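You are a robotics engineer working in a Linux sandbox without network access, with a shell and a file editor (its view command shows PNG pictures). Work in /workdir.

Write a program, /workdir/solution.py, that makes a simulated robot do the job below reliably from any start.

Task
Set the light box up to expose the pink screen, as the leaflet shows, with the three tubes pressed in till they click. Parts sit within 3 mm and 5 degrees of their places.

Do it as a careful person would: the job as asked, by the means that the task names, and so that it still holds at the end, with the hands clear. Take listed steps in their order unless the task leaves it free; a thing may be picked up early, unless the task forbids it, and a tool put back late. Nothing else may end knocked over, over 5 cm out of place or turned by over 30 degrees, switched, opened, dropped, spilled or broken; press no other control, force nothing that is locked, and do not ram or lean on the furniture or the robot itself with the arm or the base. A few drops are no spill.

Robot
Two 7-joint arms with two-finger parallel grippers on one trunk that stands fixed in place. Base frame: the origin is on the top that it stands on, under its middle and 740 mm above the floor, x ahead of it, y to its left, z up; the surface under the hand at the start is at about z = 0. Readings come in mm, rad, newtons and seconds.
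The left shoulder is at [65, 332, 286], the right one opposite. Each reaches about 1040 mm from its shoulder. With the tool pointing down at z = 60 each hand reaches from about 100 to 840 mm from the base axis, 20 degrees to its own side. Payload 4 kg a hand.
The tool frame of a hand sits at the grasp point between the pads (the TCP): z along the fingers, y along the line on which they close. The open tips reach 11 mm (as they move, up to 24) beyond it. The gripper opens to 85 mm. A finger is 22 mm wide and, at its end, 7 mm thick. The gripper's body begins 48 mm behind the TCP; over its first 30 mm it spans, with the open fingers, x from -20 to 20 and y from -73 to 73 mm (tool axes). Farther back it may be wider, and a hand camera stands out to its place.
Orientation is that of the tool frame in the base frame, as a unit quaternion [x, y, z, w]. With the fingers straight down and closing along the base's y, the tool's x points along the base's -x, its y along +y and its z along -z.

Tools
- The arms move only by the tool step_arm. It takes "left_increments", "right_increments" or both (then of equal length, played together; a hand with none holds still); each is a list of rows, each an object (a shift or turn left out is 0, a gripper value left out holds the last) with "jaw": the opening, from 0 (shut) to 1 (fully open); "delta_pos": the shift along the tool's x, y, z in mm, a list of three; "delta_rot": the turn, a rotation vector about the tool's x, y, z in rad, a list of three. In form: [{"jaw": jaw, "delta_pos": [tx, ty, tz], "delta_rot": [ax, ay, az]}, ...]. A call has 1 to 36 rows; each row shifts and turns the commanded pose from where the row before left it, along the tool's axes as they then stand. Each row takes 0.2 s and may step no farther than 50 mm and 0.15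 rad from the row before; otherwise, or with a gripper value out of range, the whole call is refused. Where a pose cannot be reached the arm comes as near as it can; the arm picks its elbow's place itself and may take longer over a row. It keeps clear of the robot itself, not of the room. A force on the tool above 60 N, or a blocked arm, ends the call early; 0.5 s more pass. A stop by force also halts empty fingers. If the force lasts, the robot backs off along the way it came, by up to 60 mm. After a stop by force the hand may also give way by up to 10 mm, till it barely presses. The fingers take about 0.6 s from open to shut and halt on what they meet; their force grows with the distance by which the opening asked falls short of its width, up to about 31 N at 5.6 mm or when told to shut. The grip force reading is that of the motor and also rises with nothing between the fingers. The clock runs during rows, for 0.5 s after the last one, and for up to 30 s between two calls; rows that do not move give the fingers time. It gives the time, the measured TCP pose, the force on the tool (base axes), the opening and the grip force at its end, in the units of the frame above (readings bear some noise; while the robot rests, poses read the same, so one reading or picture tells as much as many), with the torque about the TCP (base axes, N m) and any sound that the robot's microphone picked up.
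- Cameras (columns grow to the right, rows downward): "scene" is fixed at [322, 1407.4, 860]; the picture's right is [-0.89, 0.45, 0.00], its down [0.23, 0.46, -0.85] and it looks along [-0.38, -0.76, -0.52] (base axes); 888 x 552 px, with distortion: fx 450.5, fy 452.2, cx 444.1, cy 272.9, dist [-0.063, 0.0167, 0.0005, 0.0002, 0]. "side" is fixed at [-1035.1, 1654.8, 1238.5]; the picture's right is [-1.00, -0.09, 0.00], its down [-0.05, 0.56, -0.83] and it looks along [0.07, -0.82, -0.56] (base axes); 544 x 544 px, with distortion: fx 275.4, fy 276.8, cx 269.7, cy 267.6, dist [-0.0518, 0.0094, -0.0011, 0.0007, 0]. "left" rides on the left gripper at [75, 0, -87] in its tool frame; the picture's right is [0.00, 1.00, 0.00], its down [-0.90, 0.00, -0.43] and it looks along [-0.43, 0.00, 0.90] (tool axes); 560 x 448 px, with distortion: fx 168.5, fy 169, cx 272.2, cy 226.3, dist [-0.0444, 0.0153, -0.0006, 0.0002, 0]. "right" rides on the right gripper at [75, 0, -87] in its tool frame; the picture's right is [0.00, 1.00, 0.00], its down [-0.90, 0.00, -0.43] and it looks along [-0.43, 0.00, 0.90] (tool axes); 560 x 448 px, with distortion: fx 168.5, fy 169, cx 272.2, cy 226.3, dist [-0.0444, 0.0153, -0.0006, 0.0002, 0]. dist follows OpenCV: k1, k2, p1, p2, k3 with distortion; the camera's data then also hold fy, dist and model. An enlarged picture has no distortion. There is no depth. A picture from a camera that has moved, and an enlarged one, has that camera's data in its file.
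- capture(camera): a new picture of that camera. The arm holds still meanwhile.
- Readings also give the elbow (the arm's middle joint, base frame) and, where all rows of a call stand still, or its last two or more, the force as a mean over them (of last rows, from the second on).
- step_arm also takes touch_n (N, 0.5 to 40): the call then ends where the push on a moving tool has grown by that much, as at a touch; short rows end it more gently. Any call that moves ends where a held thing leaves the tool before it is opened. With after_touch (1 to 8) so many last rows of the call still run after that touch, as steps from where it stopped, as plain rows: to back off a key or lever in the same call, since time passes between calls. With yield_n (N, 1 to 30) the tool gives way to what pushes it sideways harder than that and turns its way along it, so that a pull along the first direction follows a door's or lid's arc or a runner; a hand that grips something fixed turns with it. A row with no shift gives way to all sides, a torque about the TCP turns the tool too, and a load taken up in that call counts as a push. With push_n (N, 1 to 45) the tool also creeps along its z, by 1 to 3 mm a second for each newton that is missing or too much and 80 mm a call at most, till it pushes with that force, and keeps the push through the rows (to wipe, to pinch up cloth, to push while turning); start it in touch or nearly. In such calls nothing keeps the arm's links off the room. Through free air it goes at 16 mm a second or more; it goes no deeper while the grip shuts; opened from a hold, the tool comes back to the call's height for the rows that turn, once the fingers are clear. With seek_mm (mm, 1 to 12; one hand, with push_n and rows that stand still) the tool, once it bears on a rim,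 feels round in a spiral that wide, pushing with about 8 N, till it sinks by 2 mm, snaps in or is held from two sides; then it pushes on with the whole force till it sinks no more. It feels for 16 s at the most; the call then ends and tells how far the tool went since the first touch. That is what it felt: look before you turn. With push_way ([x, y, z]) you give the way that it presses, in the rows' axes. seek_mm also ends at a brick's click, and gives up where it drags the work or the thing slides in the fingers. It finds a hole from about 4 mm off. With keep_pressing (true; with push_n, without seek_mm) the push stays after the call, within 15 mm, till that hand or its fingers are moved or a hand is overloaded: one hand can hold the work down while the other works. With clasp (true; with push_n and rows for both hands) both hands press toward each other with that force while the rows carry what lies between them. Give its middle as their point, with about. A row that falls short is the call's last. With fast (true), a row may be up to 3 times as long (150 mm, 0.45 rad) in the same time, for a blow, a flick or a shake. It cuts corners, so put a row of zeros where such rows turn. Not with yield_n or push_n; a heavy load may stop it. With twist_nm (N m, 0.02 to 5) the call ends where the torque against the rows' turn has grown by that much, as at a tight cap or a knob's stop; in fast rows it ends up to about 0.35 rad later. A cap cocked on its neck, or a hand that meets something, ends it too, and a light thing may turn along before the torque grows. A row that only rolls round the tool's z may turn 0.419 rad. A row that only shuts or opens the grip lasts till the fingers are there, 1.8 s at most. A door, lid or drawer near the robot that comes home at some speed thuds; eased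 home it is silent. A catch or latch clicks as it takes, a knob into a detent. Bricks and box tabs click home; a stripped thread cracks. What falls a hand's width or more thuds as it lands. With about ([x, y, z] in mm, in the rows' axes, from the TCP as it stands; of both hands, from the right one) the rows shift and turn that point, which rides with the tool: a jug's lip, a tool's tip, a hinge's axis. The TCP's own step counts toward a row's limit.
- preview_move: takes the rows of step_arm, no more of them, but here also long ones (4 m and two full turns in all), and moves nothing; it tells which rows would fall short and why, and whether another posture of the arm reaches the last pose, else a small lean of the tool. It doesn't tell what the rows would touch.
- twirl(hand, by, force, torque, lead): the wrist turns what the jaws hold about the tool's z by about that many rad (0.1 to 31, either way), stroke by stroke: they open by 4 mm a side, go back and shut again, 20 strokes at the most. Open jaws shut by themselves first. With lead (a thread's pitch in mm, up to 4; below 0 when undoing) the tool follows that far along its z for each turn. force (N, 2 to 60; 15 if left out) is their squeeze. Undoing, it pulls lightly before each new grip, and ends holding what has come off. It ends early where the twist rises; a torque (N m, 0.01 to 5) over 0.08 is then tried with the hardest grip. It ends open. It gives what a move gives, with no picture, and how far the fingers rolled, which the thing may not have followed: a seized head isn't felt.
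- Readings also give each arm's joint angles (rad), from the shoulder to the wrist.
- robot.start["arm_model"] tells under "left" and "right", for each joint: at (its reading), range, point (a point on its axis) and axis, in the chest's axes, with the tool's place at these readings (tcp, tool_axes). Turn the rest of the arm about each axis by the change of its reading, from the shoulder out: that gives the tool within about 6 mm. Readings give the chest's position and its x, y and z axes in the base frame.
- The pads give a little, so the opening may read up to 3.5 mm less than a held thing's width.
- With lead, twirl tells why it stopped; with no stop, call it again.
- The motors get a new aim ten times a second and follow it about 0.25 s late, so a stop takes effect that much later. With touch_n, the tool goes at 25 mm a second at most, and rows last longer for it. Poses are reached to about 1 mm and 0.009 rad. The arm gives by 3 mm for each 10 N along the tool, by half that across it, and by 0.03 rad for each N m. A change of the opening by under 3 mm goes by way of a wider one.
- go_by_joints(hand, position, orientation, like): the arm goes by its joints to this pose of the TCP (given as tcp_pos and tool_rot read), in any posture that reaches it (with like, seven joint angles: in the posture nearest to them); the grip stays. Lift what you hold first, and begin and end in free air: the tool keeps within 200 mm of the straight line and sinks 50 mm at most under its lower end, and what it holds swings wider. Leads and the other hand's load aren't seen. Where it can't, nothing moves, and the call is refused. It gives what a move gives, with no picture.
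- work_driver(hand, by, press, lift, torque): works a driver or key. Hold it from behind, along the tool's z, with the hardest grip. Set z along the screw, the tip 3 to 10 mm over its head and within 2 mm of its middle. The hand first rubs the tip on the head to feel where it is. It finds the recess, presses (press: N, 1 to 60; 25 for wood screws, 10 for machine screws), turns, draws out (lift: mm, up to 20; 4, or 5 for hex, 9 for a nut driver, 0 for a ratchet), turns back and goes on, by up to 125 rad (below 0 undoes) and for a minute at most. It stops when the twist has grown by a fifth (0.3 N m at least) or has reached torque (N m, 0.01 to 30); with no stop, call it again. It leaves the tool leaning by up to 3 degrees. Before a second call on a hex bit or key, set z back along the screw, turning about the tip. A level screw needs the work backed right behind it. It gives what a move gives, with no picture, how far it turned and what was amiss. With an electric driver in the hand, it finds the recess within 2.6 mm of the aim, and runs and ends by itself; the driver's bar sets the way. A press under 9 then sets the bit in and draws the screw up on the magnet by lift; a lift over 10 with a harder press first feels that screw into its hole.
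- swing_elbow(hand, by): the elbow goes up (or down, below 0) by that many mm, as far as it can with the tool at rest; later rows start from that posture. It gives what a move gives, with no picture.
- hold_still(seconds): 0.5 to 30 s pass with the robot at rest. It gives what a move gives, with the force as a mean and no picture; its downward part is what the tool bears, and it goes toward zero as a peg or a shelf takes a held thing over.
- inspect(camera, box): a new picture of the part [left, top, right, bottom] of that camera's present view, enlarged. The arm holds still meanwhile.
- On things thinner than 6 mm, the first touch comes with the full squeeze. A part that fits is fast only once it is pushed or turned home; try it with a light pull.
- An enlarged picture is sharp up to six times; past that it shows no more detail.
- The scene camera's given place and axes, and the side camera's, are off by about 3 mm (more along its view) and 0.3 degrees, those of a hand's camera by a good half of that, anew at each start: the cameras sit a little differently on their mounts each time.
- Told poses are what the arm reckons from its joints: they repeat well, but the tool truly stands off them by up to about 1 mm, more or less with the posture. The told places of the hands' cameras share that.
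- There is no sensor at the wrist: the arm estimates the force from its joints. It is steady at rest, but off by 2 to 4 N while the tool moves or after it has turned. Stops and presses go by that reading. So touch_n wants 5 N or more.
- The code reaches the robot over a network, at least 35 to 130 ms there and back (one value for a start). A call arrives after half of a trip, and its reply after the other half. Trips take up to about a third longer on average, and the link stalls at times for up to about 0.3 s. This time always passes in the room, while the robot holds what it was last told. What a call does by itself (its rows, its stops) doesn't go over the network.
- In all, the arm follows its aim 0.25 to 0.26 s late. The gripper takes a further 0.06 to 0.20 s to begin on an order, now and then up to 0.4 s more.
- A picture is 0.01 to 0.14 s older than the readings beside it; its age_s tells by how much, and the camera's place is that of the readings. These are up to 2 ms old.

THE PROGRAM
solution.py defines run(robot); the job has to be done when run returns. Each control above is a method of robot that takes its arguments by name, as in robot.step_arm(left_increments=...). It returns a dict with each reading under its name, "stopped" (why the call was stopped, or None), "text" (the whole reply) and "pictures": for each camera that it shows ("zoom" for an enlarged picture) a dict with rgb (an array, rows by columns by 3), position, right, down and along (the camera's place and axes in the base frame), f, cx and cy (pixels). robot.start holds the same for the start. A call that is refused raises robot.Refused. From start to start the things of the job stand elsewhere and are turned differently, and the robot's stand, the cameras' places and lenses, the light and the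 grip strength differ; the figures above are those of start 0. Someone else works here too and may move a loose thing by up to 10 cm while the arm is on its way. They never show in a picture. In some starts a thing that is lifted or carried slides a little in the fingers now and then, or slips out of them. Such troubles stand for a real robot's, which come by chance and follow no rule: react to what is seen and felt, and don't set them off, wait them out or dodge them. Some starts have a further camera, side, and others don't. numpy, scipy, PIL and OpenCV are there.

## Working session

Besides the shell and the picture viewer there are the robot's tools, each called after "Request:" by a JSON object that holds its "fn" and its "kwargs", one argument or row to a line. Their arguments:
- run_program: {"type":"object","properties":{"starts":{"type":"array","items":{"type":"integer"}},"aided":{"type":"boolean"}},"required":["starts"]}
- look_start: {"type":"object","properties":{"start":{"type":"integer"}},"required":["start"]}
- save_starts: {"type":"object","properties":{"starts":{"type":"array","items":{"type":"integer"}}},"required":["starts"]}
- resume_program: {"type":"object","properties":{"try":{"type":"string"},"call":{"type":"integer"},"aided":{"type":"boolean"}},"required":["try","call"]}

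Start 0 reads:
t: 0.0
left_tcp_pos: [393.6, 374.9, 321.4]
left_tool_rot: [0.0, 1.0, 0.0, 0.0]
left_contact_force: [0.0, 0.0, 0.0]
left_wrist_torque: [0.0, 0.0, 0.0]
left_width: 85.0
left_grip_force: 0.0
left_joint angles: [1.127, 0.305, 1.63, 1.765, -0.309, 1.403, -2.581]
left_elbow: [127.9, 216.1, 684.9]
right_tcp_pos: [374.2, -39.0, 354.6]
right_tool_rot: [-0.001, 1.0, 0.0, 0.0]
right_contact_force: [0.0, 0.0, 0.0]
right_wrist_torque: [0.0, 0.0, 0.0]
right_width: 85.0
right_grip_force: 0.0
right_joint angles: [0.771, 0.276, 0.038, 1.381, -0.01, 1.487, 2.409]
right_elbow: [146.0, -254.1, 691.0]
chest position: [0.0, -0.0, 285.9]
chest axes: [[1.0, 0.0004, 0.0], [-0.0004, 1.0, 0.0], [0.0, 0.0, 1.0]]
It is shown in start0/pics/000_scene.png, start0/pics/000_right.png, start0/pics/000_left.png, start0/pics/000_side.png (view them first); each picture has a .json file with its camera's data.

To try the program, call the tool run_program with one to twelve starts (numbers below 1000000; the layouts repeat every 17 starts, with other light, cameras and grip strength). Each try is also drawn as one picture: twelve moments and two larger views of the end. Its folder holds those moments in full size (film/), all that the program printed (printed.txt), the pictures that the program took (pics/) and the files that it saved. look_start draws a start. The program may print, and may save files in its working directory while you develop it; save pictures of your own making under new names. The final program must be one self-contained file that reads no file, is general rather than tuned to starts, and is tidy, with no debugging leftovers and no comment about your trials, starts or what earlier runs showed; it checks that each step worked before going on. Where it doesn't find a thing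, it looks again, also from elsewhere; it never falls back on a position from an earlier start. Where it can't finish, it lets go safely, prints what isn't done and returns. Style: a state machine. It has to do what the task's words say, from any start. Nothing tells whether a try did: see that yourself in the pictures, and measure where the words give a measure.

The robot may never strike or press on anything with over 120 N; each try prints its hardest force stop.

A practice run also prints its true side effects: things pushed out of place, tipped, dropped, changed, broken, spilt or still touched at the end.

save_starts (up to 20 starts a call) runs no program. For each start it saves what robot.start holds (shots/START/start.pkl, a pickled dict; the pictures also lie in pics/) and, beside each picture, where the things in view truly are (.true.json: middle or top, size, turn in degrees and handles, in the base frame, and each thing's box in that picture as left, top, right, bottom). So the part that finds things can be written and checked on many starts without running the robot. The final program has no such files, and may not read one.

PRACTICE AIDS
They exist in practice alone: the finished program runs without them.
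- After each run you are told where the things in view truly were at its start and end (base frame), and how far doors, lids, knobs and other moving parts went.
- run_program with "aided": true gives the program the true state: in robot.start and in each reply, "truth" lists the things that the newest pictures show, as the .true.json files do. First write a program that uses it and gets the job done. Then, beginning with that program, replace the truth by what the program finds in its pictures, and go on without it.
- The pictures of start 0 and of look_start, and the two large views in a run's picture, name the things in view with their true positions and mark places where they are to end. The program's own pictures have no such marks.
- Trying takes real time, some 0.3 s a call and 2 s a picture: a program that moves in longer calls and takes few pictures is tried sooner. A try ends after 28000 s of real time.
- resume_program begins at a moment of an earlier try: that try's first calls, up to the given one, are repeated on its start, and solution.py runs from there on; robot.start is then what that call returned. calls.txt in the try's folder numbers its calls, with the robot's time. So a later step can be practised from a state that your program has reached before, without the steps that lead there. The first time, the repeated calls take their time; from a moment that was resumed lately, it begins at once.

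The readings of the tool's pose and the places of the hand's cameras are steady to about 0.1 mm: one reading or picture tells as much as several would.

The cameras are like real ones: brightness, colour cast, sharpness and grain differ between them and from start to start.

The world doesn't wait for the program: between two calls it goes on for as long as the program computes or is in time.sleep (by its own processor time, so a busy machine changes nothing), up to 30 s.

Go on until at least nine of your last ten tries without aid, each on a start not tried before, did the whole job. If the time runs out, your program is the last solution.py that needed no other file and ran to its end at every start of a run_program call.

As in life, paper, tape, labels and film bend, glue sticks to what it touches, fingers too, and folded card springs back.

```bash
cd /workdir; ls -laR . | head -50; cat start0/pics/*.json; nproc; free -g
```

```text
.:
total 16
drwxr-xr-x  4 agent agent 4096 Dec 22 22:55 .
drwxr-xr-x 22 root  root  4096 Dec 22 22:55 ..
drwxr-xr-x  2 agent agent 4096 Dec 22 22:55 pics
drwxr-xr-x  3 agent agent 4096 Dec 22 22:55 start0

./pics:
total 8
drwxr-xr-x 2 agent agent 4096 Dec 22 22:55 .
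drwxr-xr-x 4 agent agent 4096 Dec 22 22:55 ..

./start0:
total 12
drwxr-xr-x 3 agent agent 4096 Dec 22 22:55 .
drwxr-xr-x 4 agent agent 4096 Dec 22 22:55 ..
drwxr-xr-x 2 agent agent 4096 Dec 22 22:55 pics

./start0/pics:
total 1844
drwxr-xr-x 2 agent agent   4096 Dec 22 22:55 .
drwxr-xr-x 3 agent agent   4096 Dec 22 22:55 ..
-rw-r--r-- 1 agent agent    269 Jan  1  1970 000_left.json
-rw-r--r-- 1 agent agent 359517 Jan  1  1970 000_left.png
-rw-r--r-- 1 agent agent    270 Jan  1  1970 000_right.json
-rw-r--r-- 1 agent agent 398333 Jan  1  1970 000_right.png
-rw-r--r-- 1 agent agent    272 Jan  1  1970 000_scene.json
-rw-r--r-- 1 agent agent 712899 Jan  1  1970 000_scene.png
-rw-r--r-- 1 agent agent    278 Jan  1  1970 000_side.json
-rw-r--r-- 1 agent agent 383001 Jan  1  1970 000_side.png
{"position": [318.5, 374.9, 409.2], "right": [0.0, 1.0, -0.0005], "down": [0.9026, 0.0003, 0.4306], "along": [0.4306, -0.0004, -0.9026], "f": 168.5, "cx": 272.2, "cy": 226.3, "fy": 169.0, "dist": [-0.0444, 0.0153, -0.0006, 0.0002, 0], "model": "radial", "age_s": 0.039}{"position": [299.7, -38.3, 442.0], "right": [-0.0018, 1.0, -0.0006], "down": [0.903, 0.0019, 0.4297], "along": [0.4297, 0.0002, -0.903], "f": 168.5, "cx": 272.2, "cy": 226.3, "fy": 169.0, "dist": [-0.0444, 0.0153, -0.0006, 0.0002, 0], "model": "radial", "age_s": 0.023}{"position": [322.0, 1407.4, 860.0], "right": [-0.8944, 0.4473, 0.0], "down": [0.2321, 0.4641, -0.8549], "along": [-0.3824, -0.7646, -0.5189], "f": 450.5, "cx": 444.1, "cy": 272.9, "fy": 452.2, "dist": [-0.063, 0.0167, 0.0005, 0.0002, 0], "model": "radial", "age_s": 0.05}{"position": [-1035.1, 1654.8, 1238.5], "right": [-0.9959, -0.0899, 0.0], "down": [-0.0508, 0.5623, -0.8254], "along": [0.0742, -0.822, -0.5646], "f": 275.4, "cx": 269.7, "cy": 267.6, "fy": 276.8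, "dist": [-0.0518, 0.0094, -0.0011, 0.0007, 0], "model": "radial", "age_s": 0.025}2
               total        used        free      shared  buff/cache   available
Mem:               3           0           3           0           0           3
Swap:              0           0           0
```

View /workdir/start0/pics/000_scene.png

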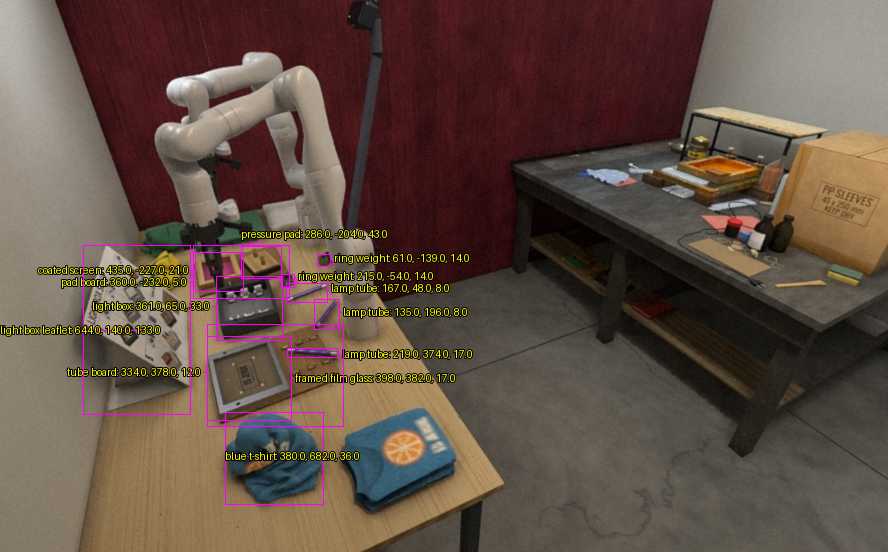

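View /workdir/start0/pics/000_right.png

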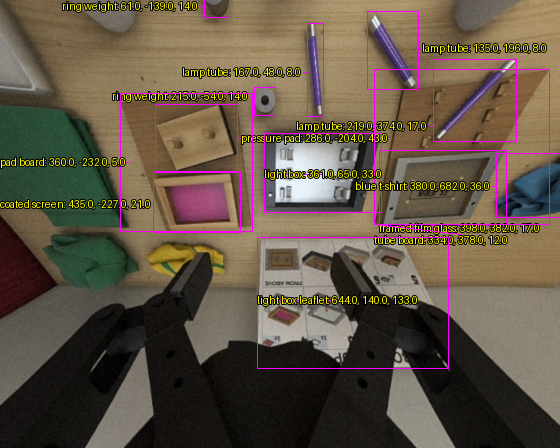

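View /workdir/start0/pics/000_left.png

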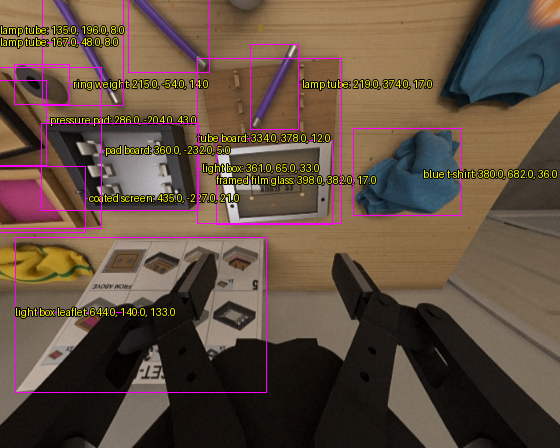

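View /workdir/start0/pics/000_side.png

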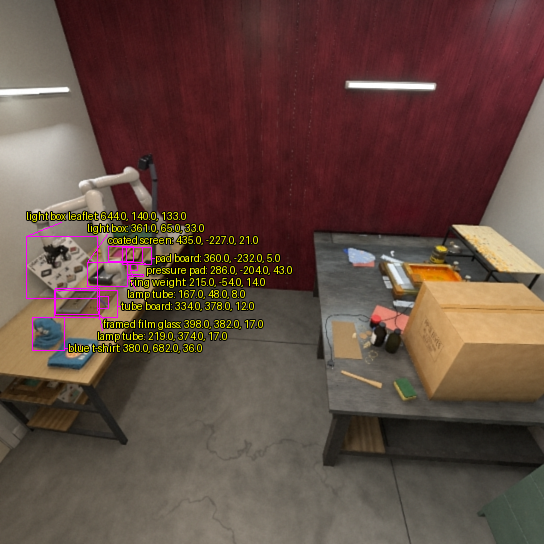

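Request:
{"fn": "save_starts", "kwargs": {
  "starts": [0,1,2,3,4,5,6,7,8,9,10,11,12,13,14,15,16]
}}

```text
shots/0: start.pkl, pics/000_scene.true.json, pics/000_right.true.json, pics/000_left.true.json, pics/000_side.true.json
shots/1: start.pkl, pics/000_scene.true.json, pics/000_right.true.json, pics/000_left.true.json, pics/000_side.true.json
shots/2: start.pkl, pics/000_scene.true.json, pics/000_right.true.json, pics/000_left.true.json, pics/000_side.true.json
shots/3: start.pkl, pics/000_scene.true.json, pics/000_right.true.json, pics/000_left.true.json, pics/000_side.true.json
shots/4: start.pkl, pics/000_scene.true.json, pics/000_right.true.json, pics/000_left.true.json, pics/000_side.true.json
shots/5: start.pkl, pics/000_scene.true.json, pics/000_right.true.json, pics/000_left.true.json, pics/000_side.true.json
shots/6: start.pkl, pics/000_scene.true.json, pics/000_right.true.json, pics/000_left.true.json, pics/000_side.true.json
shots/7: start.pkl, pics/000_scene.true.json, pics/000_right.true.json, pics/000_left.true.json, pics/000_side.true.json
shots/8: start.pkl, pics/000_scene.true.json, pics/000_right.true.json, pics/000_left.true.json, pics/000_side.true.json
shots/9: start.pkl, pics/000_scene.true.json, pics/000_right.true.json, pics/000_left.true.json, pics/000_side.true.json
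shots/10: start.pkl, pics/000_scene.true.json, pics/000_right.true.json, pics/000_left.true.json, pics/000_side.true.json
shots/11: start.pkl, pics/000_scene.true.json, pics/000_right.true.json, pics/000_left.true.json, pics/000_side.true.json
shots/12: start.pkl, pics/000_scene.true.json, pics/000_right.true.json, pics/000_left.true.json, pics/000_side.true.json
shots/13: start.pkl, pics/000_scene.true.json, pics/000_right.true.json, pics/000_left.true.json, pics/000_side.true.json
shots/14: start.pkl, pics/000_scene.true.json, pics/000_right.true.json, pics/000_left.true.json, pics/000_side.true.json
shots/15: start.pkl, pics/000_scene.true.json, pics/000_right.true.json, pics/000_left.true.json, pics/000_side.true.json
shots/16: start.pkl, pics/000_scene.true.json, pics/000_right.true.json, pics/000_left.true.json, pics/000_side.true.json
```

```bash
cd /workdir; ls shots/0 shots/0/pics; cat shots/0/pics/*right.true.json; python3 -c "
import pickle
d=pickle.load(open('shots/0/start.pkl','rb'))
for k,v in d.items():
    if k=='pictures':
        for c,p in v.items(): print(c,{a:(b.shape if a=='rgb' else b) for a,b in p.items()})
    else: print(k,v)
"; python3 -c "import cv2,scipy,numpy;print(cv2.__version__,scipy.__version__,numpy.__version__)"; python3 --version; pip list 2>/dev/null
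```

```text
shots/0:
pics
start.pkl

shots/0/pics:
000_left.json
000_left.png
000_left.true.json
000_right.json
000_right.png
000_right.true.json
000_scene.json
000_scene.png
000_scene.true.json
000_side.json
000_side.png
000_side.true.json
{"time_s": 0.0, "things": [{"name": "framed film glass", "centre": [398.0, 382.0, 17.0], "size": [240.0, 170.0, 16.0], "yaw": -86.0, "tilt": 0, "foot_top_z": [9.0, 25.0], "box": [379, 150, 506, 225]}, {"name": "coated screen", "centre": [435.0, -227.0, 21.0], "size": [189.0, 143.0, 24.0], "yaw": -87.0, "tilt": 0, "foot_top_z": [9.0, 33.0], "box": [153, 172, 240, 232]}, {"name": "pressure pad", "centre": [286.0, -204.0, 43.0], "size": [146.0, 100.0, 68.0], "yaw": 104.0, "tilt": 0, "foot_top_z": [9.0, 77.0], "box": [155, 104, 237, 171]}, {"name": "ring weight", "centre": [61.0, -139.0, 14.0], "size": [42.0, 42.0, 28.0], "yaw": 61.0, "tilt": 0, "foot_top_z": [0.0, 28.0], "box": [204, -1, 229, 17]}, {"name": "ring weight", "centre": [215.0, -54.0, 14.0], "size": [42.0, 42.0, 28.0], "yaw": -136.0, "tilt": 0, "foot_top_z": [0.0, 28.0], "box": [254, 87, 275, 115]}, {"name": "lamp tube", "centre": [167.0, 48.0, 8.0], "size": [144.0, 16.0, 16.0], "yaw": -167.0, "tilt": 0, "foot_top_z": [0.0, 16.0], "box": [307, 23, 323, 116]}, {"name": "lamp tube", "centre": [135.0, 196.0, 8.0], "size": [144.0, 16.0, 16.0], "yaw": 49.0, "tilt": 1, "foot_top_z": [0.0, 16.0], "box": [367, 11, 418, 89]}, {"name": "lamp tube", "centre": [219.0, 374.0, 17.0], "size": [144.0, 16.0, 16.0], "yaw": 148.0, "tilt": 9, "foot_top_z": [7.0, 26.0], "box": [433, 59, 516, 141]}, {"name": "tube board", "centre": [334.0, 378.0, 12.0], "size": [260.0, 310.0, 23.0], "yaw": -86.0, "tilt": 0, "foot_top_z": [0.0, 23.0], "box": [374, 69, 549, 224]}, {"name": "light box", "centre": [361.0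, 65.0, 33.0], "size": [240.0, 170.0, 65.0], "yaw": -90.0, "tilt": 0, "foot_top_z": [0.0, 65.0], "box": [264, 133, 381, 212]}, {"name": "pad board", "centre": [360.0, -232.0, 5.0], "size": [250.0, 310.0, 9.0], "yaw": -87.0, "tilt": 0, "foot_top_z": [0.0, 9.0], "box": [120, 93, 252, 231]}, {"name": "light box leaflet", "centre": [644.0, 140.0, 133.0], "size": [420.0, 193.0, 265.0], "yaw": -89.0, "tilt": 0, "foot_top_z": [0.0, 265.0], "box": [257, 237, 448, 368]}, {"name": "blue t-shirt", "centre": [380.0, 682.0, 36.0], "corners": [[284.0, 700.0, 11.0], [432.0, 577.0, 5.0], [471.0, 654.0, 13.0], [319.0, 785.0, 6.0]], "top_z": 125.0, "own_corners": [[301.0, 683.0, 2.0], [373.0, 693.0, 2.0], [427.0, 590.0, 1.0], [325.0, 765.0, 1.0]], "lies_open": 0.19, "neck": [463.0, 669.0, 5.0], "box": [496, 153, 568, 217]}]}stopped None
text t: 0.0
left_tcp_pos: [393.6, 374.9, 321.4]
left_tool_rot: [0.0, 1.0, 0.0, 0.0]
left_contact_force: [0.0, 0.0, 0.0]
left_wrist_torque: [0.0, 0.0, 0.0]
left_width: 85.0
left_grip_force: 0.0
left_joint angles: [1.127, 0.305, 1.63, 1.765, -0.309, 1.403, -2.581]
left_elbow: [127.9, 216.1, 684.9]
right_tcp_pos: [374.2, -39.0, 354.6]
right_tool_rot: [-0.001, 1.0, 0.0, 0.0]
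right_contact_force: [0.0, 0.0, 0.0]
right_wrist_torque: [0.0, 0.0, 0.0]
right_width: 85.0
right_grip_force: 0.0
right_joint angles: [0.771, 0.276, 0.038, 1.381, -0.01, 1.487, 2.409]
right_elbow: [146.0, -254.1, 691.0]
chest position: [0.0, -0.0, 285.9]
chest axes: [[1.0, 0.0004, 0.0], [-0.0004, 1.0, 0.0], [0.0, 0.0, 1.0]]
t 0.0
left_tcp_pos [393.6, 374.9, 321.4]
left_tool_rot [0.0, 1.0, 0.0, 0.0]
left_contact_force [0.0, 0.0, 0.0]
left_wrist_torque [0.0, 0.0, 0.0]
left_width 85.0
left_grip_force 0.0
left_joint angles [1.127, 0.305, 1.63, 1.765, -0.309, 1.403, -2.581]
left_elbow [127.9, 216.1, 684.9]
right_tcp_pos [374.2, -39.0, 354.6]
right_tool_rot [-0.001, 1.0, 0.0, 0.0]
right_contact_force [0.0, 0.0, 0.0]
right_wrist_torque [0.0, 0.0, 0.0]
right_width 85.0
right_grip_force 0.0
right_joint angles [0.771, 0.276, 0.038, 1.381, -0.01, 1.487, 2.409]
right_elbow [146.0, -254.1, 691.0]
chest position [0.0, -0.0, 285.9]
chest axes [[1.0, 0.0004, 0.0], [-0.0004, 1.0, 0.0], [0.0, 0.0, 1.0]]
scene {'position': array([ 322. , 1407.4,  860. ]), 'right': array([-0.8944,  0.4473,  0.    ]), 'down': array([ 0.2321,  0.4641, -0.8549]), 'along': array([-0.3824, -0.7646, -0.5189]), 'f': 450.5, 'cx': 444.1, 'cy': 272.9, 'fy': 452.2, 'dist': array([-0.063 ,  0.0167,  0.0005,  0.0002,  0.    ]), 'model': 'radial', 'age_s': 0.05, 'rgb': (552, 888, 3)}
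right {'position': array([299.7, -38.3, 442. ]), 'right': array([-1.8e-03,  1.0e+00, -6.0e-04]), 'down': array([0.903 , 0.0019, 0.4297]), 'along': array([ 4.297e-01,  2.000e-04, -9.030e-01]), 'f': 168.5, 'cx': 272.2, 'cy': 226.3, 'fy': 169.0, 'dist': array([-0.0444,  0.0153, -0.0006,  0.0002,  0.    ]), 'model': 'radial', 'age_s': 0.023, 'rgb': (448, 560, 3)}
left {'position': array([318.5, 374.9, 409.2]), 'right': array([ 0.e+00,  1.e+00, -5.e-04]), 'down': array([9.026e-01, 3.000e-04, 4.306e-01]), 'along': array([ 4.306e-01, -4.000e-04, -9.026e-01]), 'f': 168.5, 'cx': 272.2, 'cy': 226.3, 'fy': 169.0, 'dist': array([-0.0444,  0.0153, -0.0006,  0.0002,  0.    ]), 'model': 'radial', 'age_s': 0.039, 'rgb': (448, 560, 3)}
side {'position': array([-1035.1,  1654.8,  1238.5]), 'right': array([-0.9959, -0.0899,  0.    ]), 'down': array([-0.0508,  0.5623, -0.8254]), 'along': array([ 0.0742, -0.822 , -0.5646]), 'f': 275.4, 'cx': 269.7, 'cy': 267.6, 'fy': 276.8, 'dist': array([-0.0518,  0.0094, -0.0011,  0.0007,  0.    ]), 'model': 'radial', 'age_s': 0.025, 'rgb': (544, 544, 3)}
arm_model {'left': {'at': [1.12696, 0.30491, 1.63014, 1.7647, -0.30857, 1.40255, -2.58187], 'range': [[-3.05433, 3.05433], [-2.19911, 2.19911], [-3.05433, 3.05433], [0.03491, 2.53073], [-3.05433, 3.05433], [-2.04204, 2.04204], [-3.05433, 3.05433]], 'point': [[60.0, 330.0, -128.3], [64.9, 332.3, 0.0], [97.7, 278.0, 200.7], [127.8, 215.7, 399.5], [305.0, 319.3, 362.9], [393.6, 374.6, 345.3], [393.9, 374.5, 177.8]], 'axis': [[0.0, 0.0, -1.0], [0.9031, 0.4294, 0.0], [0.1289, -0.2711, 0.9539], [-0.4624, 0.8345, 0.2997], [0.836, 0.5229, -0.1664], [-0.5303, 0.8478, 0.0001], [0.0008, 0.0007, -1.0]], 'slides': [False, False, False, False, False, False, False], 'tcp': [394.0, 374.6, 35.8], 'tool_axes': [[-1.0, 0.0007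, -0.0008], [0.0007, 1.0, 0.0007], [0.0008, 0.0007, -1.0]]}, 'right': {'at': [0.77196, 0.27524, 0.0391, 1.38003, -0.01065, 1.48632, 2.40908], 'range': [[-3.05433, 3.05433], [-2.19911, 2.19911], [-3.05433, 3.05433], [0.03491, 2.53073], [-3.05433, 3.05433], [-2.04204, 2.04204], [-3.05433, 3.05433]], 'point': [[60.0, -330.0, -128.3], [63.7, -333.9, 0.0], [109.2, -298.5, 202.5], [145.9, -253.9, 404.9], [295.9, -110.2, 387.3], [374.2, -39.4, 378.3], [374.1, -39.2, 210.9]], 'axis': [[0.0, 0.0, 1.0], [-0.6975, 0.7165, 0.0], [-0.1947, -0.1896, -0.9624], [-0.6701, 0.7422, -0.0106], [-0.7402, -0.6671, 0.0842], [-0.6695, 0.7429, 0.0001], [-0.0001, -0.0002, 1.0]], 'slides': [False, False, False, False, False, False, False], 'tcp': [374.1, -39.2, 68.8], 'tool_axes': [[-1.0, -0.0009, -0.0001], [-0.0009, 1.0, 0.0002], [0.0001, 0.0002, -1.0]]}}
4.12.0 1.16.1 2.3.5
Python 3.13.15
```

```bash
cd /workdir; python3 -c "
import json,pickle
for s in range(17):
    d=pickle.load(open(f'shots/{s}/start.pkl','rb'))
    print('==',s,d['left_tcp_pos'],d['right_tcp_pos'],d['left_tool_rot'],d['right_tool_rot'],d['chest position'],list(d['pictures']), d['pictures']['scene']['position'], d['pictures']['right']['rgb'].shape,d['pictures']['right']['f'])
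    seen={}
    for c in ['scene','right','left','side']:
        try: t=json.load(open(f'shots/{s}/pics/000_{c}.true.json'))
        except: continue
        for th in t['things']:
            seen[(th['name'],tuple(th['centre']))]=th
    for k in sorted(seen):
        th=seen[k]
        print('   ',th['name'],th['centre'],th.get('size'),th.get('yaw'),th.get('tilt'),th.get('foot_top_z'))
"
```

```text
== 0 [393.6, 374.9, 321.4] [374.2, -39.0, 354.6] [0.0, 1.0, 0.0, 0.0] [-0.001, 1.0, 0.0, 0.0] [0.0, -0.0, 285.9] ['scene', 'right', 'left', 'side'] [ 322.  1407.4  860. ] (448, 560, 3) 168.5
    blue t-shirt [380.0, 682.0, 36.0] None None None None
    coated screen [435.0, -227.0, 21.0] [189.0, 143.0, 24.0] -87.0 0 [9.0, 33.0]
    framed film glass [398.0, 382.0, 17.0] [240.0, 170.0, 16.0] -86.0 0 [9.0, 25.0]
    lamp tube [135.0, 196.0, 8.0] [144.0, 16.0, 16.0] 49.0 1 [0.0, 16.0]
    lamp tube [167.0, 48.0, 8.0] [144.0, 16.0, 16.0] -167.0 0 [0.0, 16.0]
    lamp tube [219.0, 374.0, 17.0] [144.0, 16.0, 16.0] 148.0 9 [7.0, 26.0]
    light box [361.0, 65.0, 33.0] [240.0, 170.0, 65.0] -90.0 0 [0.0, 65.0]
    light box leaflet [644.0, 140.0, 133.0] [420.0, 193.0, 265.0] -89.0 0 [0.0, 265.0]
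    pad board [360.0, -232.0, 5.0] [250.0, 310.0, 9.0] -87.0 0 [0.0, 9.0]
    pressure pad [286.0, -204.0, 43.0] [146.0, 100.0, 68.0] 104.0 0 [9.0, 77.0]
    ring weight [61.0, -139.0, 14.0] [42.0, 42.0, 28.0] 61.0 0 [0.0, 28.0]
    ring weight [215.0, -54.0, 14.0] [42.0, 42.0, 28.0] -136.0 0 [0.0, 28.0]
    tube board [334.0, 378.0, 12.0] [260.0, 310.0, 23.0] -86.0 0 [0.0, 23.0]
== 1 [436.4, 144.6, 255.7] [485.1, -246.0, 297.6] [0.0, 1.0, 0.0, 0.0] [0.0, 1.0, 0.0, 0.001] [0.2, 0.1, 285.7] ['scene', 'right', 'left', 'side'] [-2506.9  1855.5  1129.3] (448, 560, 3) 168.5
    coated screen [429.0, -204.0, 21.0] [189.0, 143.0, 24.0] -87.0 0 [9.0, 33.0]
    framed film glass [437.0, 342.0, 17.0] [240.0, 170.0, 16.0] 97.0 0 [9.0, 25.0]
    lamp tube [148.0, 137.0, 8.0] [144.0, 16.0, 16.0] 114.0 0 [0.0, 16.0]
    lamp tube [157.0, 400.0, 13.0] [144.0, 16.0, 16.0] 1.0 10 [-1.0, 28.0]
    lamp tube [217.0, 265.0, 17.0] [144.0, 16.0, 16.0] -24.0 9 [7.0, 26.0]
    light box [361.0, 65.0, 33.0] [240.0, 170.0, 65.0] -90.0 0 [0.0, 65.0]
    light box leaflet [652.0, 47.0, 133.0] [420.0, 193.0, 265.0] -90.0 0 [0.0, 265.0]
    pad board [354.0, -208.0, 5.0] [250.0, 310.0, 9.0] -87.0 0 [0.0, 9.0]
    pressure pad [142.0, -185.0, 40.0] [146.0, 100.0, 68.0] -147.0 4 [0.0, 79.0]
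    ring weight [193.0, -316.0, 20.0] [42.0, 42.0, 28.0] -14.0 19 [-2.0, 42.0]
    ring weight [313.0, -343.0, 21.0] [42.0, 42.0, 28.0] -37.0 22 [-3.0, 45.0]
    tube board [354.0, 368.0, 12.0] [260.0, 310.0, 23.0] -88.0 0 [0.0, 23.0]
    yellow towel [618.0, -311.0, 26.0] None None None None
== 2 [541.8, -40.1, 285.9] [417.5, -477.2, 272.9] [0.0, 1.0, 0.0, 0.0] [0.0, 1.0, 0.0, 0.0] [0.1, 0.0, 285.8] ['scene', 'right', 'left', 'side'] [ 322.6 1707.4  677.3] (448, 560, 3) 168.5
    coated screen [437.0, -420.0, 21.0] [189.0, 143.0, 24.0] -90.0 0 [9.0, 33.0]
    folded green shorts [359.0, -823.0, 8.0] [317.0, 278.0, 16.0] -91.0 0 [-3.0, 18.0]
    folded green shorts [367.0, -820.0, 24.0] [317.0, 278.0, 16.0] -89.0 0 [16.0, 32.0]
    framed film glass [433.0, 153.0, 17.0] [240.0, 170.0, 16.0] -91.0 0 [9.0, 25.0]
    green shorts [622.0, -791.0, 33.0] None None None None
    lamp tube [135.0, 157.0, 8.0] [144.0, 16.0, 16.0] 142.0 0 [0.0, 16.0]
    lamp tube [179.0, -13.0, 8.0] [144.0, 16.0, 16.0] -36.0 0 [0.0, 16.0]
    lamp tube [317.0, 155.0, 23.0] [144.0, 16.0, 16.0] -91.0 3 [15.0, 31.0]
    light box [361.0, -135.0, 33.0] [240.0, 170.0, 65.0] -90.0 0 [0.0, 65.0]
    light box leaflet [652.0, -129.0, 133.0] [420.0, 193.0, 265.0] -90.0 0 [0.0, 265.0]
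    pad board [362.0, -420.0, 5.0] [250.0, 310.0, 9.0] -90.0 0 [0.0, 9.0]
    pressure pad [154.0, -166.0, 34.0] [146.0, 100.0, 68.0] 71.0 0 [0.0, 68.0]
    ring weight [199.0, -446.0, 21.0] [42.0, 42.0, 28.0] -25.0 24 [-3.0, 45.0]
    ring weight [248.0, -359.0, 23.0] [42.0, 42.0, 28.0] 96.0 0 [9.0, 37.0]
    tube board [368.0, 154.0, 12.0] [260.0, 310.0, 23.0] -91.0 0 [0.0, 23.0]
    yellow towel [618.0, -511.0, 26.0] None None None None
== 3 [463.8, 282.9, 292.2] [437.2, -142.9, 350.5] [-0.001, 1.0, 0.0, -0.001] [0.0, 1.0, 0.0, 0.0] [-0.1, -0.1, 285.8] ['scene', 'right', 'left', 'side'] [ 512.1 1753.9  783.6] (448, 560, 3) 168.5
    coated screen [436.0, -226.0, 21.0] [189.0, 143.0, 24.0] -90.0 0 [9.0, 33.0]
    framed film glass [431.0, 380.0, 17.0] [240.0, 170.0, 16.0] -90.0 0 [9.0, 25.0]
    lamp tube [147.0, 375.0, 8.0] [144.0, 16.0, 16.0] -81.0 0 [0.0, 16.0]
    lamp tube [155.0, 69.0, 8.0] [144.0, 16.0, 16.0] 140.0 0 [0.0, 16.0]
    lamp tube [197.0, 290.0, 15.0] [144.0, 16.0, 16.0] -163.0 79 [-1.0, 32.0]
    light box [361.0, 65.0, 33.0] [240.0, 170.0, 65.0] -90.0 0 [0.0, 65.0]
    light box leaflet [641.0, 64.0, 133.0] [420.0, 193.0, 265.0] -90.0 0 [0.0, 265.0]
    pad board [361.0, -225.0, 5.0] [250.0, 310.0, 9.0] -90.0 0 [0.0, 9.0]
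    pressure pad [271.0, -181.0, 43.0] [146.0, 100.0, 68.0] -90.0 0 [9.0, 77.0]
    ring weight [74.0, -119.0, 14.0] [42.0, 42.0, 28.0] -26.0 0 [0.0, 28.0]
    ring weight [154.0, -105.0, 14.0] [42.0, 42.0, 28.0] -64.0 0 [0.0, 28.0]
    tube board [366.0, 380.0, 12.0] [260.0, 310.0, 23.0] -90.0 0 [0.0, 23.0]
    yellow towel [618.0, -311.0, 26.0] None None None None
== 4 [515.6, 413.3, 308.6] [367.7, -82.7, 342.8] [-0.001, 1.0, 0.0, 0.0] [0.0, 1.0, 0.0, 0.0] [-0.0, -0.0, 285.8] ['scene', 'right', 'left', 'side'] [ 619.2 1171.4  781.1] (448, 560, 3) 168.5
    blue t-shirt [380.0, 682.0, 36.0] None None None None
    coated screen [461.0, -264.0, 21.0] [189.0, 143.0, 24.0] -3.0 0 [9.0, 33.0]
    framed film glass [444.0, 368.0, 17.0] [240.0, 170.0, 16.0] -90.0 0 [9.0, 25.0]
    lamp tube [171.0, 371.0, 8.0] [144.0, 16.0, 16.0] -76.0 0 [0.0, 16.0]
    lamp tube [234.0, 110.0, 8.0] [144.0, 16.0, 16.0] 104.0 0 [0.0, 16.0]
    lamp tube [245.0, 370.0, 23.0] [144.0, 16.0, 16.0] -90.0 3 [15.0, 31.0]
    light box [361.0, 65.0, 33.0] [240.0, 170.0, 65.0] -90.0 0 [0.0, 65.0]
    light box leaflet [648.0, 70.0, 133.0] [420.0, 193.0, 265.0] -90.0 0 [0.0, 265.0]
    pad board [371.0, -205.0, 5.0] [250.0, 310.0, 9.0] -92.0 0 [0.0, 9.0]
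    pressure pad [177.0, -119.0, 40.0] [146.0, 100.0, 68.0] 174.0 4 [0.0, 80.0]
    ring weight [74.0, -249.0, 14.0] [42.0, 42.0, 28.0] 89.0 0 [0.0, 28.0]
    ring weight [294.0, -274.0, 23.0] [42.0, 42.0, 28.0] 75.0 0 [9.0, 37.0]
    tube board [379.0, 369.0, 12.0] [260.0, 310.0, 23.0] -90.0 0 [0.0, 23.0]
== 5 [448.1, 103.8, 279.0] [496.4, -223.2, 298.9] [-0.001, 1.0, 0.0, 0.0] [0.0, 1.0, 0.0, 0.001] [-0.0, 0.1, 285.7] ['scene', 'right', 'left', 'side'] [-783.  2189.4  647.9] (448, 560, 3) 168.5
    coated screen [453.0, -331.0, 21.0] [189.0, 143.0, 24.0] -90.0 0 [9.0, 33.0]
    framed film glass [434.0, 303.0, 17.0] [240.0, 170.0, 16.0] -88.0 0 [9.0, 25.0]
    lamp tube [145.0, 82.0, 8.0] [144.0, 16.0, 16.0] 156.0 0 [0.0, 16.0]
    lamp tube [190.0, 264.0, 8.0] [144.0, 16.0, 16.0] -90.0 0 [0.0, 16.0]
    lamp tube [277.0, 297.0, 23.0] [144.0, 16.0, 16.0] -88.0 3 [15.0, 31.0]
    light box [361.0, -35.0, 33.0] [240.0, 170.0, 65.0] -90.0 0 [0.0, 65.0]
    light box leaflet [648.0, -30.0, 133.0] [420.0, 193.0, 265.0] -90.0 0 [0.0, 265.0]
    pad board [378.0, -330.0, 5.0] [250.0, 310.0, 9.0] -90.0 0 [0.0, 9.0]
    pressure pad [231.0, -296.0, 43.0] [146.0, 100.0, 68.0] -151.0 0 [9.0, 77.0]
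    ring weight [219.0, -92.0, 14.0] [42.0, 42.0, 28.0] 45.0 0 [0.0, 28.0]
    ring weight [263.0, -421.0, 23.0] [42.0, 42.0, 28.0] -123.0 0 [9.0, 37.0]
    tube board [369.0, 300.0, 12.0] [260.0, 310.0, 23.0] -88.0 0 [0.0, 23.0]
    yellow towel [618.0, -411.0, 26.0] None None None None
== 6 [426.1, 460.0, 344.2] [452.0, 84.8, 311.8] [0.0, 1.0, 0.002, -0.004] [0.001, 1.0, 0.001, 0.0] [-0.1, 0.0, 285.7] ['scene', 'right', 'left', 'side'] [-612.2 1931.2  822.4] (448, 560, 3) 168.5
    blue t-shirt [380.0, 782.0, 36.0] None None None None
    coated screen [387.0, -95.0, 21.0] [189.0, 143.0, 24.0] 142.0 0 [9.0, 33.0]
    framed film glass [432.0, 519.0, 17.0] [240.0, 170.0, 16.0] 3.0 0 [9.0, 25.0]
    lamp tube [142.0, 535.0, 14.0] [144.0, 16.0, 16.0] -44.0 7 [-1.0, 28.0]
    lamp tube [189.0, 192.0, 8.0] [144.0, 16.0, 16.0] 85.0 0 [0.0, 16.0]
    lamp tube [485.0, 216.0, 8.0] [144.0, 16.0, 16.0] -80.0 0 [0.0, 16.0]
    light box [361.0, 165.0, 33.0] [240.0, 170.0, 65.0] -90.0 0 [0.0, 65.0]
    light box leaflet [635.0, 184.0, 133.0] [420.0, 193.0, 265.0] -91.0 0 [0.0, 265.0]
    pad board [343.0, -125.0, 5.0] [250.0, 310.0, 9.0] -93.0 0 [0.0, 9.0]
    pressure pad [146.0, -75.0, 40.0] [146.0, 100.0, 68.0] 117.0 4 [0.0, 80.0]
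    ring weight [214.0, -235.0, 23.0] [42.0, 42.0, 28.0] -142.0 0 [9.0, 37.0]
    ring weight [284.0, -254.0, 21.0] [42.0, 42.0, 28.0] -117.0 25 [-3.0, 45.0]
    tube board [323.0, 488.0, 12.0] [260.0, 310.0, 23.0] -96.0 0 [0.0, 23.0]
    yellow towel [618.0, -211.0, 26.0] None None None None
== 7 [440.7, 132.2, 263.1] [479.5, -255.4, 284.2] [-0.001, 1.0, 0.0, 0.001] [0.0, 1.0, -0.001, 0.0] [-0.1, 0.1, 285.8] ['scene', 'right', 'left', 'side'] [ 482.1 2214.2  835.4] (448, 560, 3) 168.5
    coated screen [413.0, -388.0, 21.0] [189.0, 143.0, 24.0] -106.0 0 [9.0, 33.0]
    framed film glass [496.0, 316.0, 17.0] [240.0, 170.0, 16.0] 14.0 3 [3.0, 31.0]
    lamp tube [175.0, 238.0, 14.0] [144.0, 16.0, 16.0] -147.0 8 [-1.0, 28.0]
    lamp tube [176.0, 97.0, 8.0] [144.0, 16.0, 16.0] -100.0 0 [0.0, 16.0]
    lamp tube [412.0, 96.0, 8.0] [144.0, 16.0, 16.0] 0.0 171 [-1.0, 17.0]
    light box [361.0, -35.0, 33.0] [240.0, 170.0, 65.0] -90.0 0 [0.0, 65.0]
    light box leaflet [648.0, -30.0, 133.0] [420.0, 193.0, 265.0] -90.0 0 [0.0, 265.0]
    pad board [341.0, -367.0, 5.0] [250.0, 310.0, 9.0] -106.0 0 [0.0, 9.0]
    pressure pad [220.0, -305.0, 43.0] [146.0, 100.0, 68.0] 9.0 0 [9.0, 77.0]
    ring weight [233.0, -154.0, 14.0] [42.0, 42.0, 28.0] 28.0 0 [0.0, 28.0]
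    ring weight [237.0, -454.0, 23.0] [42.0, 42.0, 28.0] -140.0 0 [9.0, 37.0]
    tube board [362.0, 255.0, 12.0] [260.0, 310.0, 23.0] -90.0 0 [0.0, 23.0]
    yellow towel [618.0, -411.0, 26.0] None None None None
== 8 [483.7, 248.3, 326.9] [444.3, -118.8, 304.5] [-0.001, 1.0, 0.0, 0.0] [0.0, 1.0, 0.0, 0.0] [-0.0, -0.1, 285.7] ['scene', 'right', 'left', 'side'] [ 281.7 1532.2  522.6] (448, 560, 3) 168.5
    coated screen [423.0, -180.0, 21.0] [189.0, 143.0, 24.0] 14.0 0 [9.0, 33.0]
    framed film glass [441.0, 358.0, 17.0] [240.0, 170.0, 16.0] -91.0 0 [9.0, 25.0]
    lamp tube [166.0, 257.0, 8.0] [144.0, 16.0, 16.0] 104.0 0 [0.0, 16.0]
    lamp tube [221.0, 125.0, 8.0] [144.0, 16.0, 16.0] 89.0 0 [0.0, 16.0]
    lamp tube [263.0, 289.0, 17.0] [144.0, 16.0, 16.0] 96.0 9 [8.0, 26.0]
    light box [361.0, 65.0, 33.0] [240.0, 170.0, 65.0] -90.0 0 [0.0, 65.0]
    light box leaflet [648.0, 70.0, 133.0] [420.0, 193.0, 265.0] -90.0 0 [0.0, 265.0]
    pad board [361.0, -217.0, 5.0] [250.0, 310.0, 9.0] -88.0 0 [0.0, 9.0]
    pressure pad [173.0, -106.0, 41.0] [146.0, 100.0, 68.0] 122.0 5 [0.0, 81.0]
    ring weight [241.0, -256.0, 23.0] [42.0, 42.0, 28.0] -124.0 0 [9.0, 37.0]
    ring weight [467.0, -323.0, 23.0] [42.0, 42.0, 28.0] 147.0 0 [9.0, 37.0]
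    tube board [376.0, 359.0, 12.0] [260.0, 310.0, 23.0] -91.0 0 [0.0, 23.0]
    yellow towel [618.0, -311.0, 26.0] None None None None
== 9 [519.5, 464.6, 297.3] [375.4, 25.9, 253.6] [-0.001, 1.0, 0.0, 0.0] [0.0, 1.0, 0.0, 0.0] [-0.2, 0.2, 285.9] ['scene', 'right', 'left', 'side'] [ 169.9 2422.4 1249.6] (448, 560, 3) 168.5
    blue t-shirt [380.0, 782.0, 36.0] None None None None
    coated screen [443.0, -100.0, 21.0] [189.0, 143.0, 24.0] -89.0 0 [9.0, 33.0]
    framed film glass [460.0, 535.0, 17.0] [240.0, 170.0, 16.0] -164.0 1 [5.0, 28.0]
    lamp tube [142.0, 483.0, 8.0] [144.0, 16.0, 16.0] 38.0 0 [0.0, 16.0]
    lamp tube [190.0, 203.0, 8.0] [144.0, 16.0, 16.0] 163.0 0 [0.0, 16.0]
    lamp tube [249.0, 414.0, 17.0] [144.0, 16.0, 16.0] -90.0 9 [8.0, 26.0]
    light box [361.0, 165.0, 33.0] [240.0, 170.0, 65.0] -90.0 0 [0.0, 65.0]
    light box leaflet [648.0, 170.0, 133.0] [420.0, 193.0, 265.0] -90.0 0 [0.0, 265.0]
    pad board [368.0, -101.0, 5.0] [250.0, 310.0, 9.0] -89.0 0 [0.0, 9.0]
    pressure pad [238.0, -67.0, 43.0] [146.0, 100.0, 68.0] 11.0 0 [9.0, 77.0]
    ring weight [89.0, -84.0, 14.0] [42.0, 42.0, 28.0] 174.0 0 [0.0, 28.0]
    ring weight [297.0, -216.0, 23.0] [42.0, 42.0, 28.0] 60.0 0 [9.0, 37.0]
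    tube board [362.0, 455.0, 12.0] [260.0, 310.0, 23.0] -90.0 0 [0.0, 23.0]
    yellow towel [618.0, -211.0, 26.0] None None None None
== 10 [418.8, 624.6, 266.9] [373.4, 44.8, 299.0] [0.0, 1.0, 0.0, -0.001] [0.0, 1.0, 0.0, 0.0] [-0.2, 0.0, 285.6] ['scene', 'right', 'left', 'side'] [-2191.5  2217.5  1228.7] (448, 560, 3) 168.5
    blue t-shirt [380.0, 782.0, 36.0] None None None None
    coated screen [442.0, -161.0, 21.0] [189.0, 143.0, 24.0] -95.0 0 [9.0, 33.0]
    framed film glass [499.0, 480.0, 17.0] [240.0, 170.0, 16.0] -179.0 0 [9.0, 25.0]
    lamp tube [181.0, 463.0, 13.0] [144.0, 16.0, 16.0] -58.0 26 [-3.0, 29.0]
    lamp tube [269.0, 455.0, 23.0] [144.0, 16.0, 16.0] -90.0 3 [15.0, 31.0]
    lamp tube [376.0, 308.0, 8.0] [144.0, 16.0, 16.0] 179.0 45 [-3.0, 19.0]
    light box [361.0, 165.0, 33.0] [240.0, 170.0, 65.0] -90.0 0 [0.0, 65.0]
    light box leaflet [648.0, 170.0, 133.0] [420.0, 193.0, 265.0] -90.0 0 [0.0, 265.0]
    pad board [367.0, -154.0, 5.0] [250.0, 310.0, 9.0] -95.0 0 [0.0, 9.0]
    pressure pad [238.0, -86.0, 43.0] [146.0, 100.0, 68.0] 19.0 0 [9.0, 77.0]
    ring weight [48.0, -188.0, 14.0] [42.0, 42.0, 28.0] 57.0 0 [0.0, 28.0]
    ring weight [182.0, 72.0, 14.0] [42.0, 42.0, 28.0] -72.0 0 [0.0, 28.0]
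    tube board [362.0, 455.0, 12.0] [260.0, 310.0, 23.0] -90.0 0 [0.0, 23.0]
    yellow towel [618.0, -211.0, 26.0] None None None None
== 11 [434.6, 150.5, 272.3] [432.7, -155.6, 308.8] [0.0, 1.0, 0.0, 0.0] [0.0, 1.0, 0.0, 0.0] [-0.2, 0.0, 285.8] ['scene', 'right', 'left', 'side'] [ 625.3 1073.1  596.6] (448, 560, 3) 168.5
    coated screen [406.0, -340.0, 21.0] [189.0, 143.0, 24.0] -80.0 0 [9.0, 33.0]
    framed film glass [429.0, 312.0, 17.0] [240.0, 170.0, 16.0] -89.0 0 [9.0, 25.0]
    lamp tube [158.0, 315.0, 8.0] [144.0, 16.0, 16.0] 89.0 0 [0.0, 16.0]
    lamp tube [180.0, 76.0, 8.0] [144.0, 16.0, 16.0] -148.0 81 [-1.0, 17.0]
    lamp tube [298.0, 252.0, 23.0] [144.0, 16.0, 16.0] -93.0 3 [15.0, 31.0]
    light box [361.0, -35.0, 33.0] [240.0, 170.0, 65.0] -90.0 0 [0.0, 65.0]
    light box leaflet [631.0, -13.0, 133.0] [420.0, 193.0, 265.0] -89.0 0 [0.0, 265.0]
    pad board [332.0, -353.0, 5.0] [250.0, 310.0, 9.0] -80.0 0 [0.0, 9.0]
    pressure pad [177.0, -64.0, 34.0] [146.0, 100.0, 68.0] -110.0 0 [0.0, 68.0]
    ring weight [140.0, -420.0, 14.0] [42.0, 42.0, 28.0] 27.0 0 [0.0, 28.0]
    ring weight [254.0, -301.0, 23.0] [42.0, 42.0, 28.0] -170.0 0 [9.0, 37.0]
    tube board [349.0, 249.0, 12.0] [260.0, 310.0, 23.0] -93.0 0 [0.0, 23.0]
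    yellow towel [618.0, -411.0, 26.0] None None None None
== 12 [388.4, 246.4, 353.8] [451.3, -87.4, 265.1] [0.0, 1.0, 0.0, 0.0] [-0.001, 1.0, -0.001, 0.001] [-0.1, 0.1, 285.8] ['scene', 'right', 'left', 'side'] [-843.8 1780.6  718.6] (448, 560, 3) 168.5
    coated screen [426.0, -322.0, 21.0] [189.0, 143.0, 24.0] -87.0 0 [9.0, 33.0]
    framed film glass [425.0, 262.0, 17.0] [240.0, 170.0, 16.0] -91.0 0 [9.0, 25.0]
    lamp tube [143.0, 256.0, 13.0] [144.0, 16.0, 16.0] 1.0 4 [0.0, 26.0]
    lamp tube [158.0, 58.0, 8.0] [144.0, 16.0, 16.0] 57.0 0 [0.0, 16.0]
    lamp tube [195.0, 334.0, 15.0] [144.0, 16.0, 16.0] -172.0 10 [-1.0, 32.0]
    light box [361.0, -35.0, 33.0] [240.0, 170.0, 65.0] -90.0 0 [0.0, 65.0]
    light box leaflet [648.0, -22.0, 133.0] [420.0, 193.0, 265.0] -92.0 0 [0.0, 265.0]
    pad board [351.0, -326.0, 5.0] [250.0, 310.0, 9.0] -87.0 0 [0.0, 9.0]
    pressure pad [179.0, -114.0, 34.0] [146.0, 100.0, 68.0] -110.0 0 [0.0, 68.0]
    ring weight [212.0, -262.0, 23.0] [42.0, 42.0, 28.0] 74.0 0 [9.0, 37.0]
    ring weight [485.0, -146.0, 14.0] [42.0, 42.0, 28.0] 166.0 0 [0.0, 28.0]
    tube board [360.0, 262.0, 12.0] [260.0, 310.0, 23.0] -91.0 0 [0.0, 23.0]
    yellow towel [618.0, -411.0, 26.0] None None None None
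== 13 [442.1, 127.3, 321.0] [421.4, -184.0, 351.6] [0.0, 1.0, 0.0, 0.0] [0.001, 1.0, 0.001, 0.0] [0.1, -0.1, 285.9] ['scene', 'right', 'left', 'side'] [ 555.4 1492.8 1097.4] (448, 560, 3) 168.5
    coated screen [451.0, -323.0, 21.0] [189.0, 143.0, 24.0] -92.0 0 [9.0, 33.0]
    framed film glass [491.0, 319.0, 16.0] [240.0, 170.0, 16.0] -86.0 1 [5.0, 27.0]
    lamp tube [161.0, 171.0, 8.0] [144.0, 16.0, 16.0] -67.0 91 [0.0, 16.0]
    lamp tube [321.0, 100.0, 8.0] [144.0, 16.0, 16.0] -171.0 171 [-1.0, 17.0]
    lamp tube [346.0, 333.0, 17.0] [144.0, 16.0, 16.0] 103.0 9 [7.0, 26.0]
    light box [361.0, -35.0, 33.0] [240.0, 170.0, 65.0] -90.0 0 [0.0, 65.0]
    light box leaflet [648.0, -30.0, 133.0] [420.0, 193.0, 265.0] -90.0 0 [0.0, 265.0]
    pad board [376.0, -321.0, 5.0] [250.0, 310.0, 9.0] -92.0 0 [0.0, 9.0]
    pressure pad [302.0, -248.0, 43.0] [146.0, 100.0, 68.0] 98.0 0 [9.0, 77.0]
    ring weight [156.0, -308.0, 14.0] [42.0, 42.0, 28.0] 76.0 0 [0.0, 28.0]
    ring weight [233.0, -453.0, 20.0] [42.0, 42.0, 28.0] -174.0 20 [-1.0, 41.0]
    tube board [362.0, 255.0, 12.0] [260.0, 310.0, 23.0] -90.0 0 [0.0, 23.0]
    yellow towel [618.0, -411.0, 26.0] None None None None
== 14 [476.0, 376.8, 258.1] [449.4, -98.2, 252.9] [0.002, 1.0, 0.001, 0.0] [0.0, 1.0, 0.0, 0.0] [0.3, -0.1, 285.7] ['scene', 'right', 'left', 'side'] [-1197.1  1869.2   552.4] (448, 560, 3) 168.5
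    blue t-shirt [380.0, 682.0, 36.0] None None None None
    coated screen [432.0, -202.0, 21.0] [189.0, 143.0, 24.0] -85.0 0 [9.0, 33.0]
    framed film glass [436.0, 341.0, 17.0] [240.0, 170.0, 16.0] -91.0 0 [9.0, 25.0]
    lamp tube [165.0, 246.0, 13.0] [144.0, 16.0, 16.0] 177.0 10 [-1.0, 27.0]
    lamp tube [175.0, 414.0, 8.0] [144.0, 16.0, 16.0] -94.0 0 [0.0, 16.0]
    lamp tube [321.0, 343.0, 23.0] [144.0, 16.0, 16.0] -91.0 3 [15.0, 31.0]
    light box [361.0, 65.0, 33.0] [240.0, 170.0, 65.0] -90.0 0 [0.0, 65.0]
    light box leaflet [651.0, 95.0, 133.0] [420.0, 193.0, 265.0] -91.0 0 [0.0, 265.0]
    pad board [357.0, -209.0, 5.0] [250.0, 310.0, 9.0] -85.0 0 [0.0, 9.0]
    pressure pad [155.0, -79.0, 40.0] [146.0, 100.0, 68.0] 179.0 5 [0.0, 80.0]
    ring weight [113.0, -226.0, 14.0] [42.0, 42.0, 28.0] -101.0 0 [0.0, 28.0]
    ring weight [280.0, -338.0, 23.0] [42.0, 42.0, 28.0] -46.0 0 [9.0, 37.0]
    tube board [371.0, 342.0, 12.0] [260.0, 310.0, 23.0] -91.0 0 [0.0, 23.0]
    yellow towel [618.0, -311.0, 26.0] None None None None
== 15 [367.8, 507.9, 330.4] [374.5, 36.5, 277.0] [0.0, 1.0, 0.0, 0.0] [0.0, 1.0, 0.0, 0.0] [0.0, 0.0, 285.7] ['scene', 'right', 'left', 'side'] [-621.9 2253.6 1013. ] (448, 560, 3) 168.5
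    blue t-shirt [380.0, 782.0, 36.0] None None None None
    coated screen [441.0, -112.0, 21.0] [189.0, 143.0, 24.0] -88.0 0 [9.0, 33.0]
    framed film glass [430.0, 455.0, 17.0] [240.0, 170.0, 16.0] -93.0 0 [9.0, 25.0]
    lamp tube [154.0, 330.0, 8.0] [144.0, 16.0, 16.0] 76.0 0 [0.0, 16.0]
    lamp tube [170.0, 526.0, 13.0] [144.0, 16.0, 16.0] 46.0 14 [-2.0, 27.0]
    lamp tube [309.0, 440.0, 21.0] [144.0, 16.0, 16.0] -89.0 5 [8.0, 33.0]
    light box [361.0, 165.0, 33.0] [240.0, 170.0, 65.0] -90.0 0 [0.0, 65.0]
    light box leaflet [651.0, 169.0, 133.0] [420.0, 193.0, 265.0] -90.0 0 [0.0, 265.0]
    pad board [366.0, -115.0, 5.0] [250.0, 310.0, 9.0] -88.0 0 [0.0, 9.0]
    pressure pad [179.0, 24.0, 40.0] [146.0, 100.0, 68.0] -104.0 7 [0.0, 79.0]
    ring weight [122.0, -175.0, 14.0] [42.0, 42.0, 28.0] 156.0 0 [0.0, 28.0]
    ring weight [326.0, -155.0, 23.0] [42.0, 42.0, 28.0] -3.0 0 [9.0, 37.0]
    tube board [365.0, 459.0, 12.0] [260.0, 310.0, 23.0] -93.0 0 [0.0, 23.0]
    yellow towel [618.0, -211.0, 26.0] None None None None
== 16 [484.8, 246.4, 298.1] [440.0, -133.5, 320.5] [-0.001, 1.0, 0.0, 0.001] [-0.001, 1.0, 0.0, 0.0] [-0.1, 0.0, 285.9] ['scene', 'right', 'left', 'side'] [ 583.8 1174.9  592.5] (448, 560, 3) 168.5
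    coated screen [436.0, -307.0, 21.0] [189.0, 143.0, 24.0] 80.0 0 [9.0, 33.0]
    framed film glass [402.0, 313.0, 17.0] [240.0, 170.0, 16.0] -90.0 0 [9.0, 25.0]
    lamp tube [145.0, 198.0, 13.0] [144.0, 16.0, 16.0] -154.0 8 [-1.0, 26.0]
    lamp tube [174.0, 343.0, 8.0] [144.0, 16.0, 16.0] 105.0 0 [0.0, 16.0]
    lamp tube [220.0, 335.0, 23.0] [144.0, 16.0, 16.0] -89.0 3 [15.0, 31.0]
    light box [361.0, 15.0, 33.0] [240.0, 170.0, 65.0] -90.0 0 [0.0, 65.0]
    light box leaflet [643.0, 8.0, 133.0] [420.0, 193.0, 265.0] -91.0 0 [0.0, 265.0]
    pad board [363.0, -274.0, 5.0] [250.0, 310.0, 9.0] -88.0 0 [0.0, 9.0]
    pressure pad [195.0, -87.0, 39.0] [146.0, 100.0, 68.0] 88.0 4 [0.0, 78.0]
    ring weight [199.0, -269.0, 21.0] [42.0, 42.0, 28.0] -108.0 23 [-3.0, 44.0]
    ring weight [293.0, -393.0, 23.0] [42.0, 42.0, 28.0] 137.0 0 [9.0, 37.0]
    tube board [355.0, 337.0, 12.0] [260.0, 310.0, 23.0] -89.0 0 [0.0, 23.0]
    yellow towel [618.0, -361.0, 26.0] None None None None
```

```bash
cd /workdir; python3 -c "
import pickle,numpy as np,cv2
for name,rng in (('a',range(0,6)),('b',range(6,12)),('c',range(12,17))):
    rows=[]
    for s in rng:
        d=pickle.load(open(f'shots/{s}/start.pkl','rb'))
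        r=[cv2.resize(d['pictures'][c]['rgb'],(560,448)) for c in ('right','left')]
        im=np.hstack(r); cv2.putText(im,str(s),(10,430),0,1,(255,255,0),2)
        rows.append(im)
    if len(rows)%2: rows.append(rows[0]*0)
    im=np.vstack([np.hstack(rows[i:i+2]) for i in range(0,len(rows),2)])
    cv2.imwrite(f'pics/ov_{name}.png',im[:,:,::-1])
"
```

```text
(no output)
```

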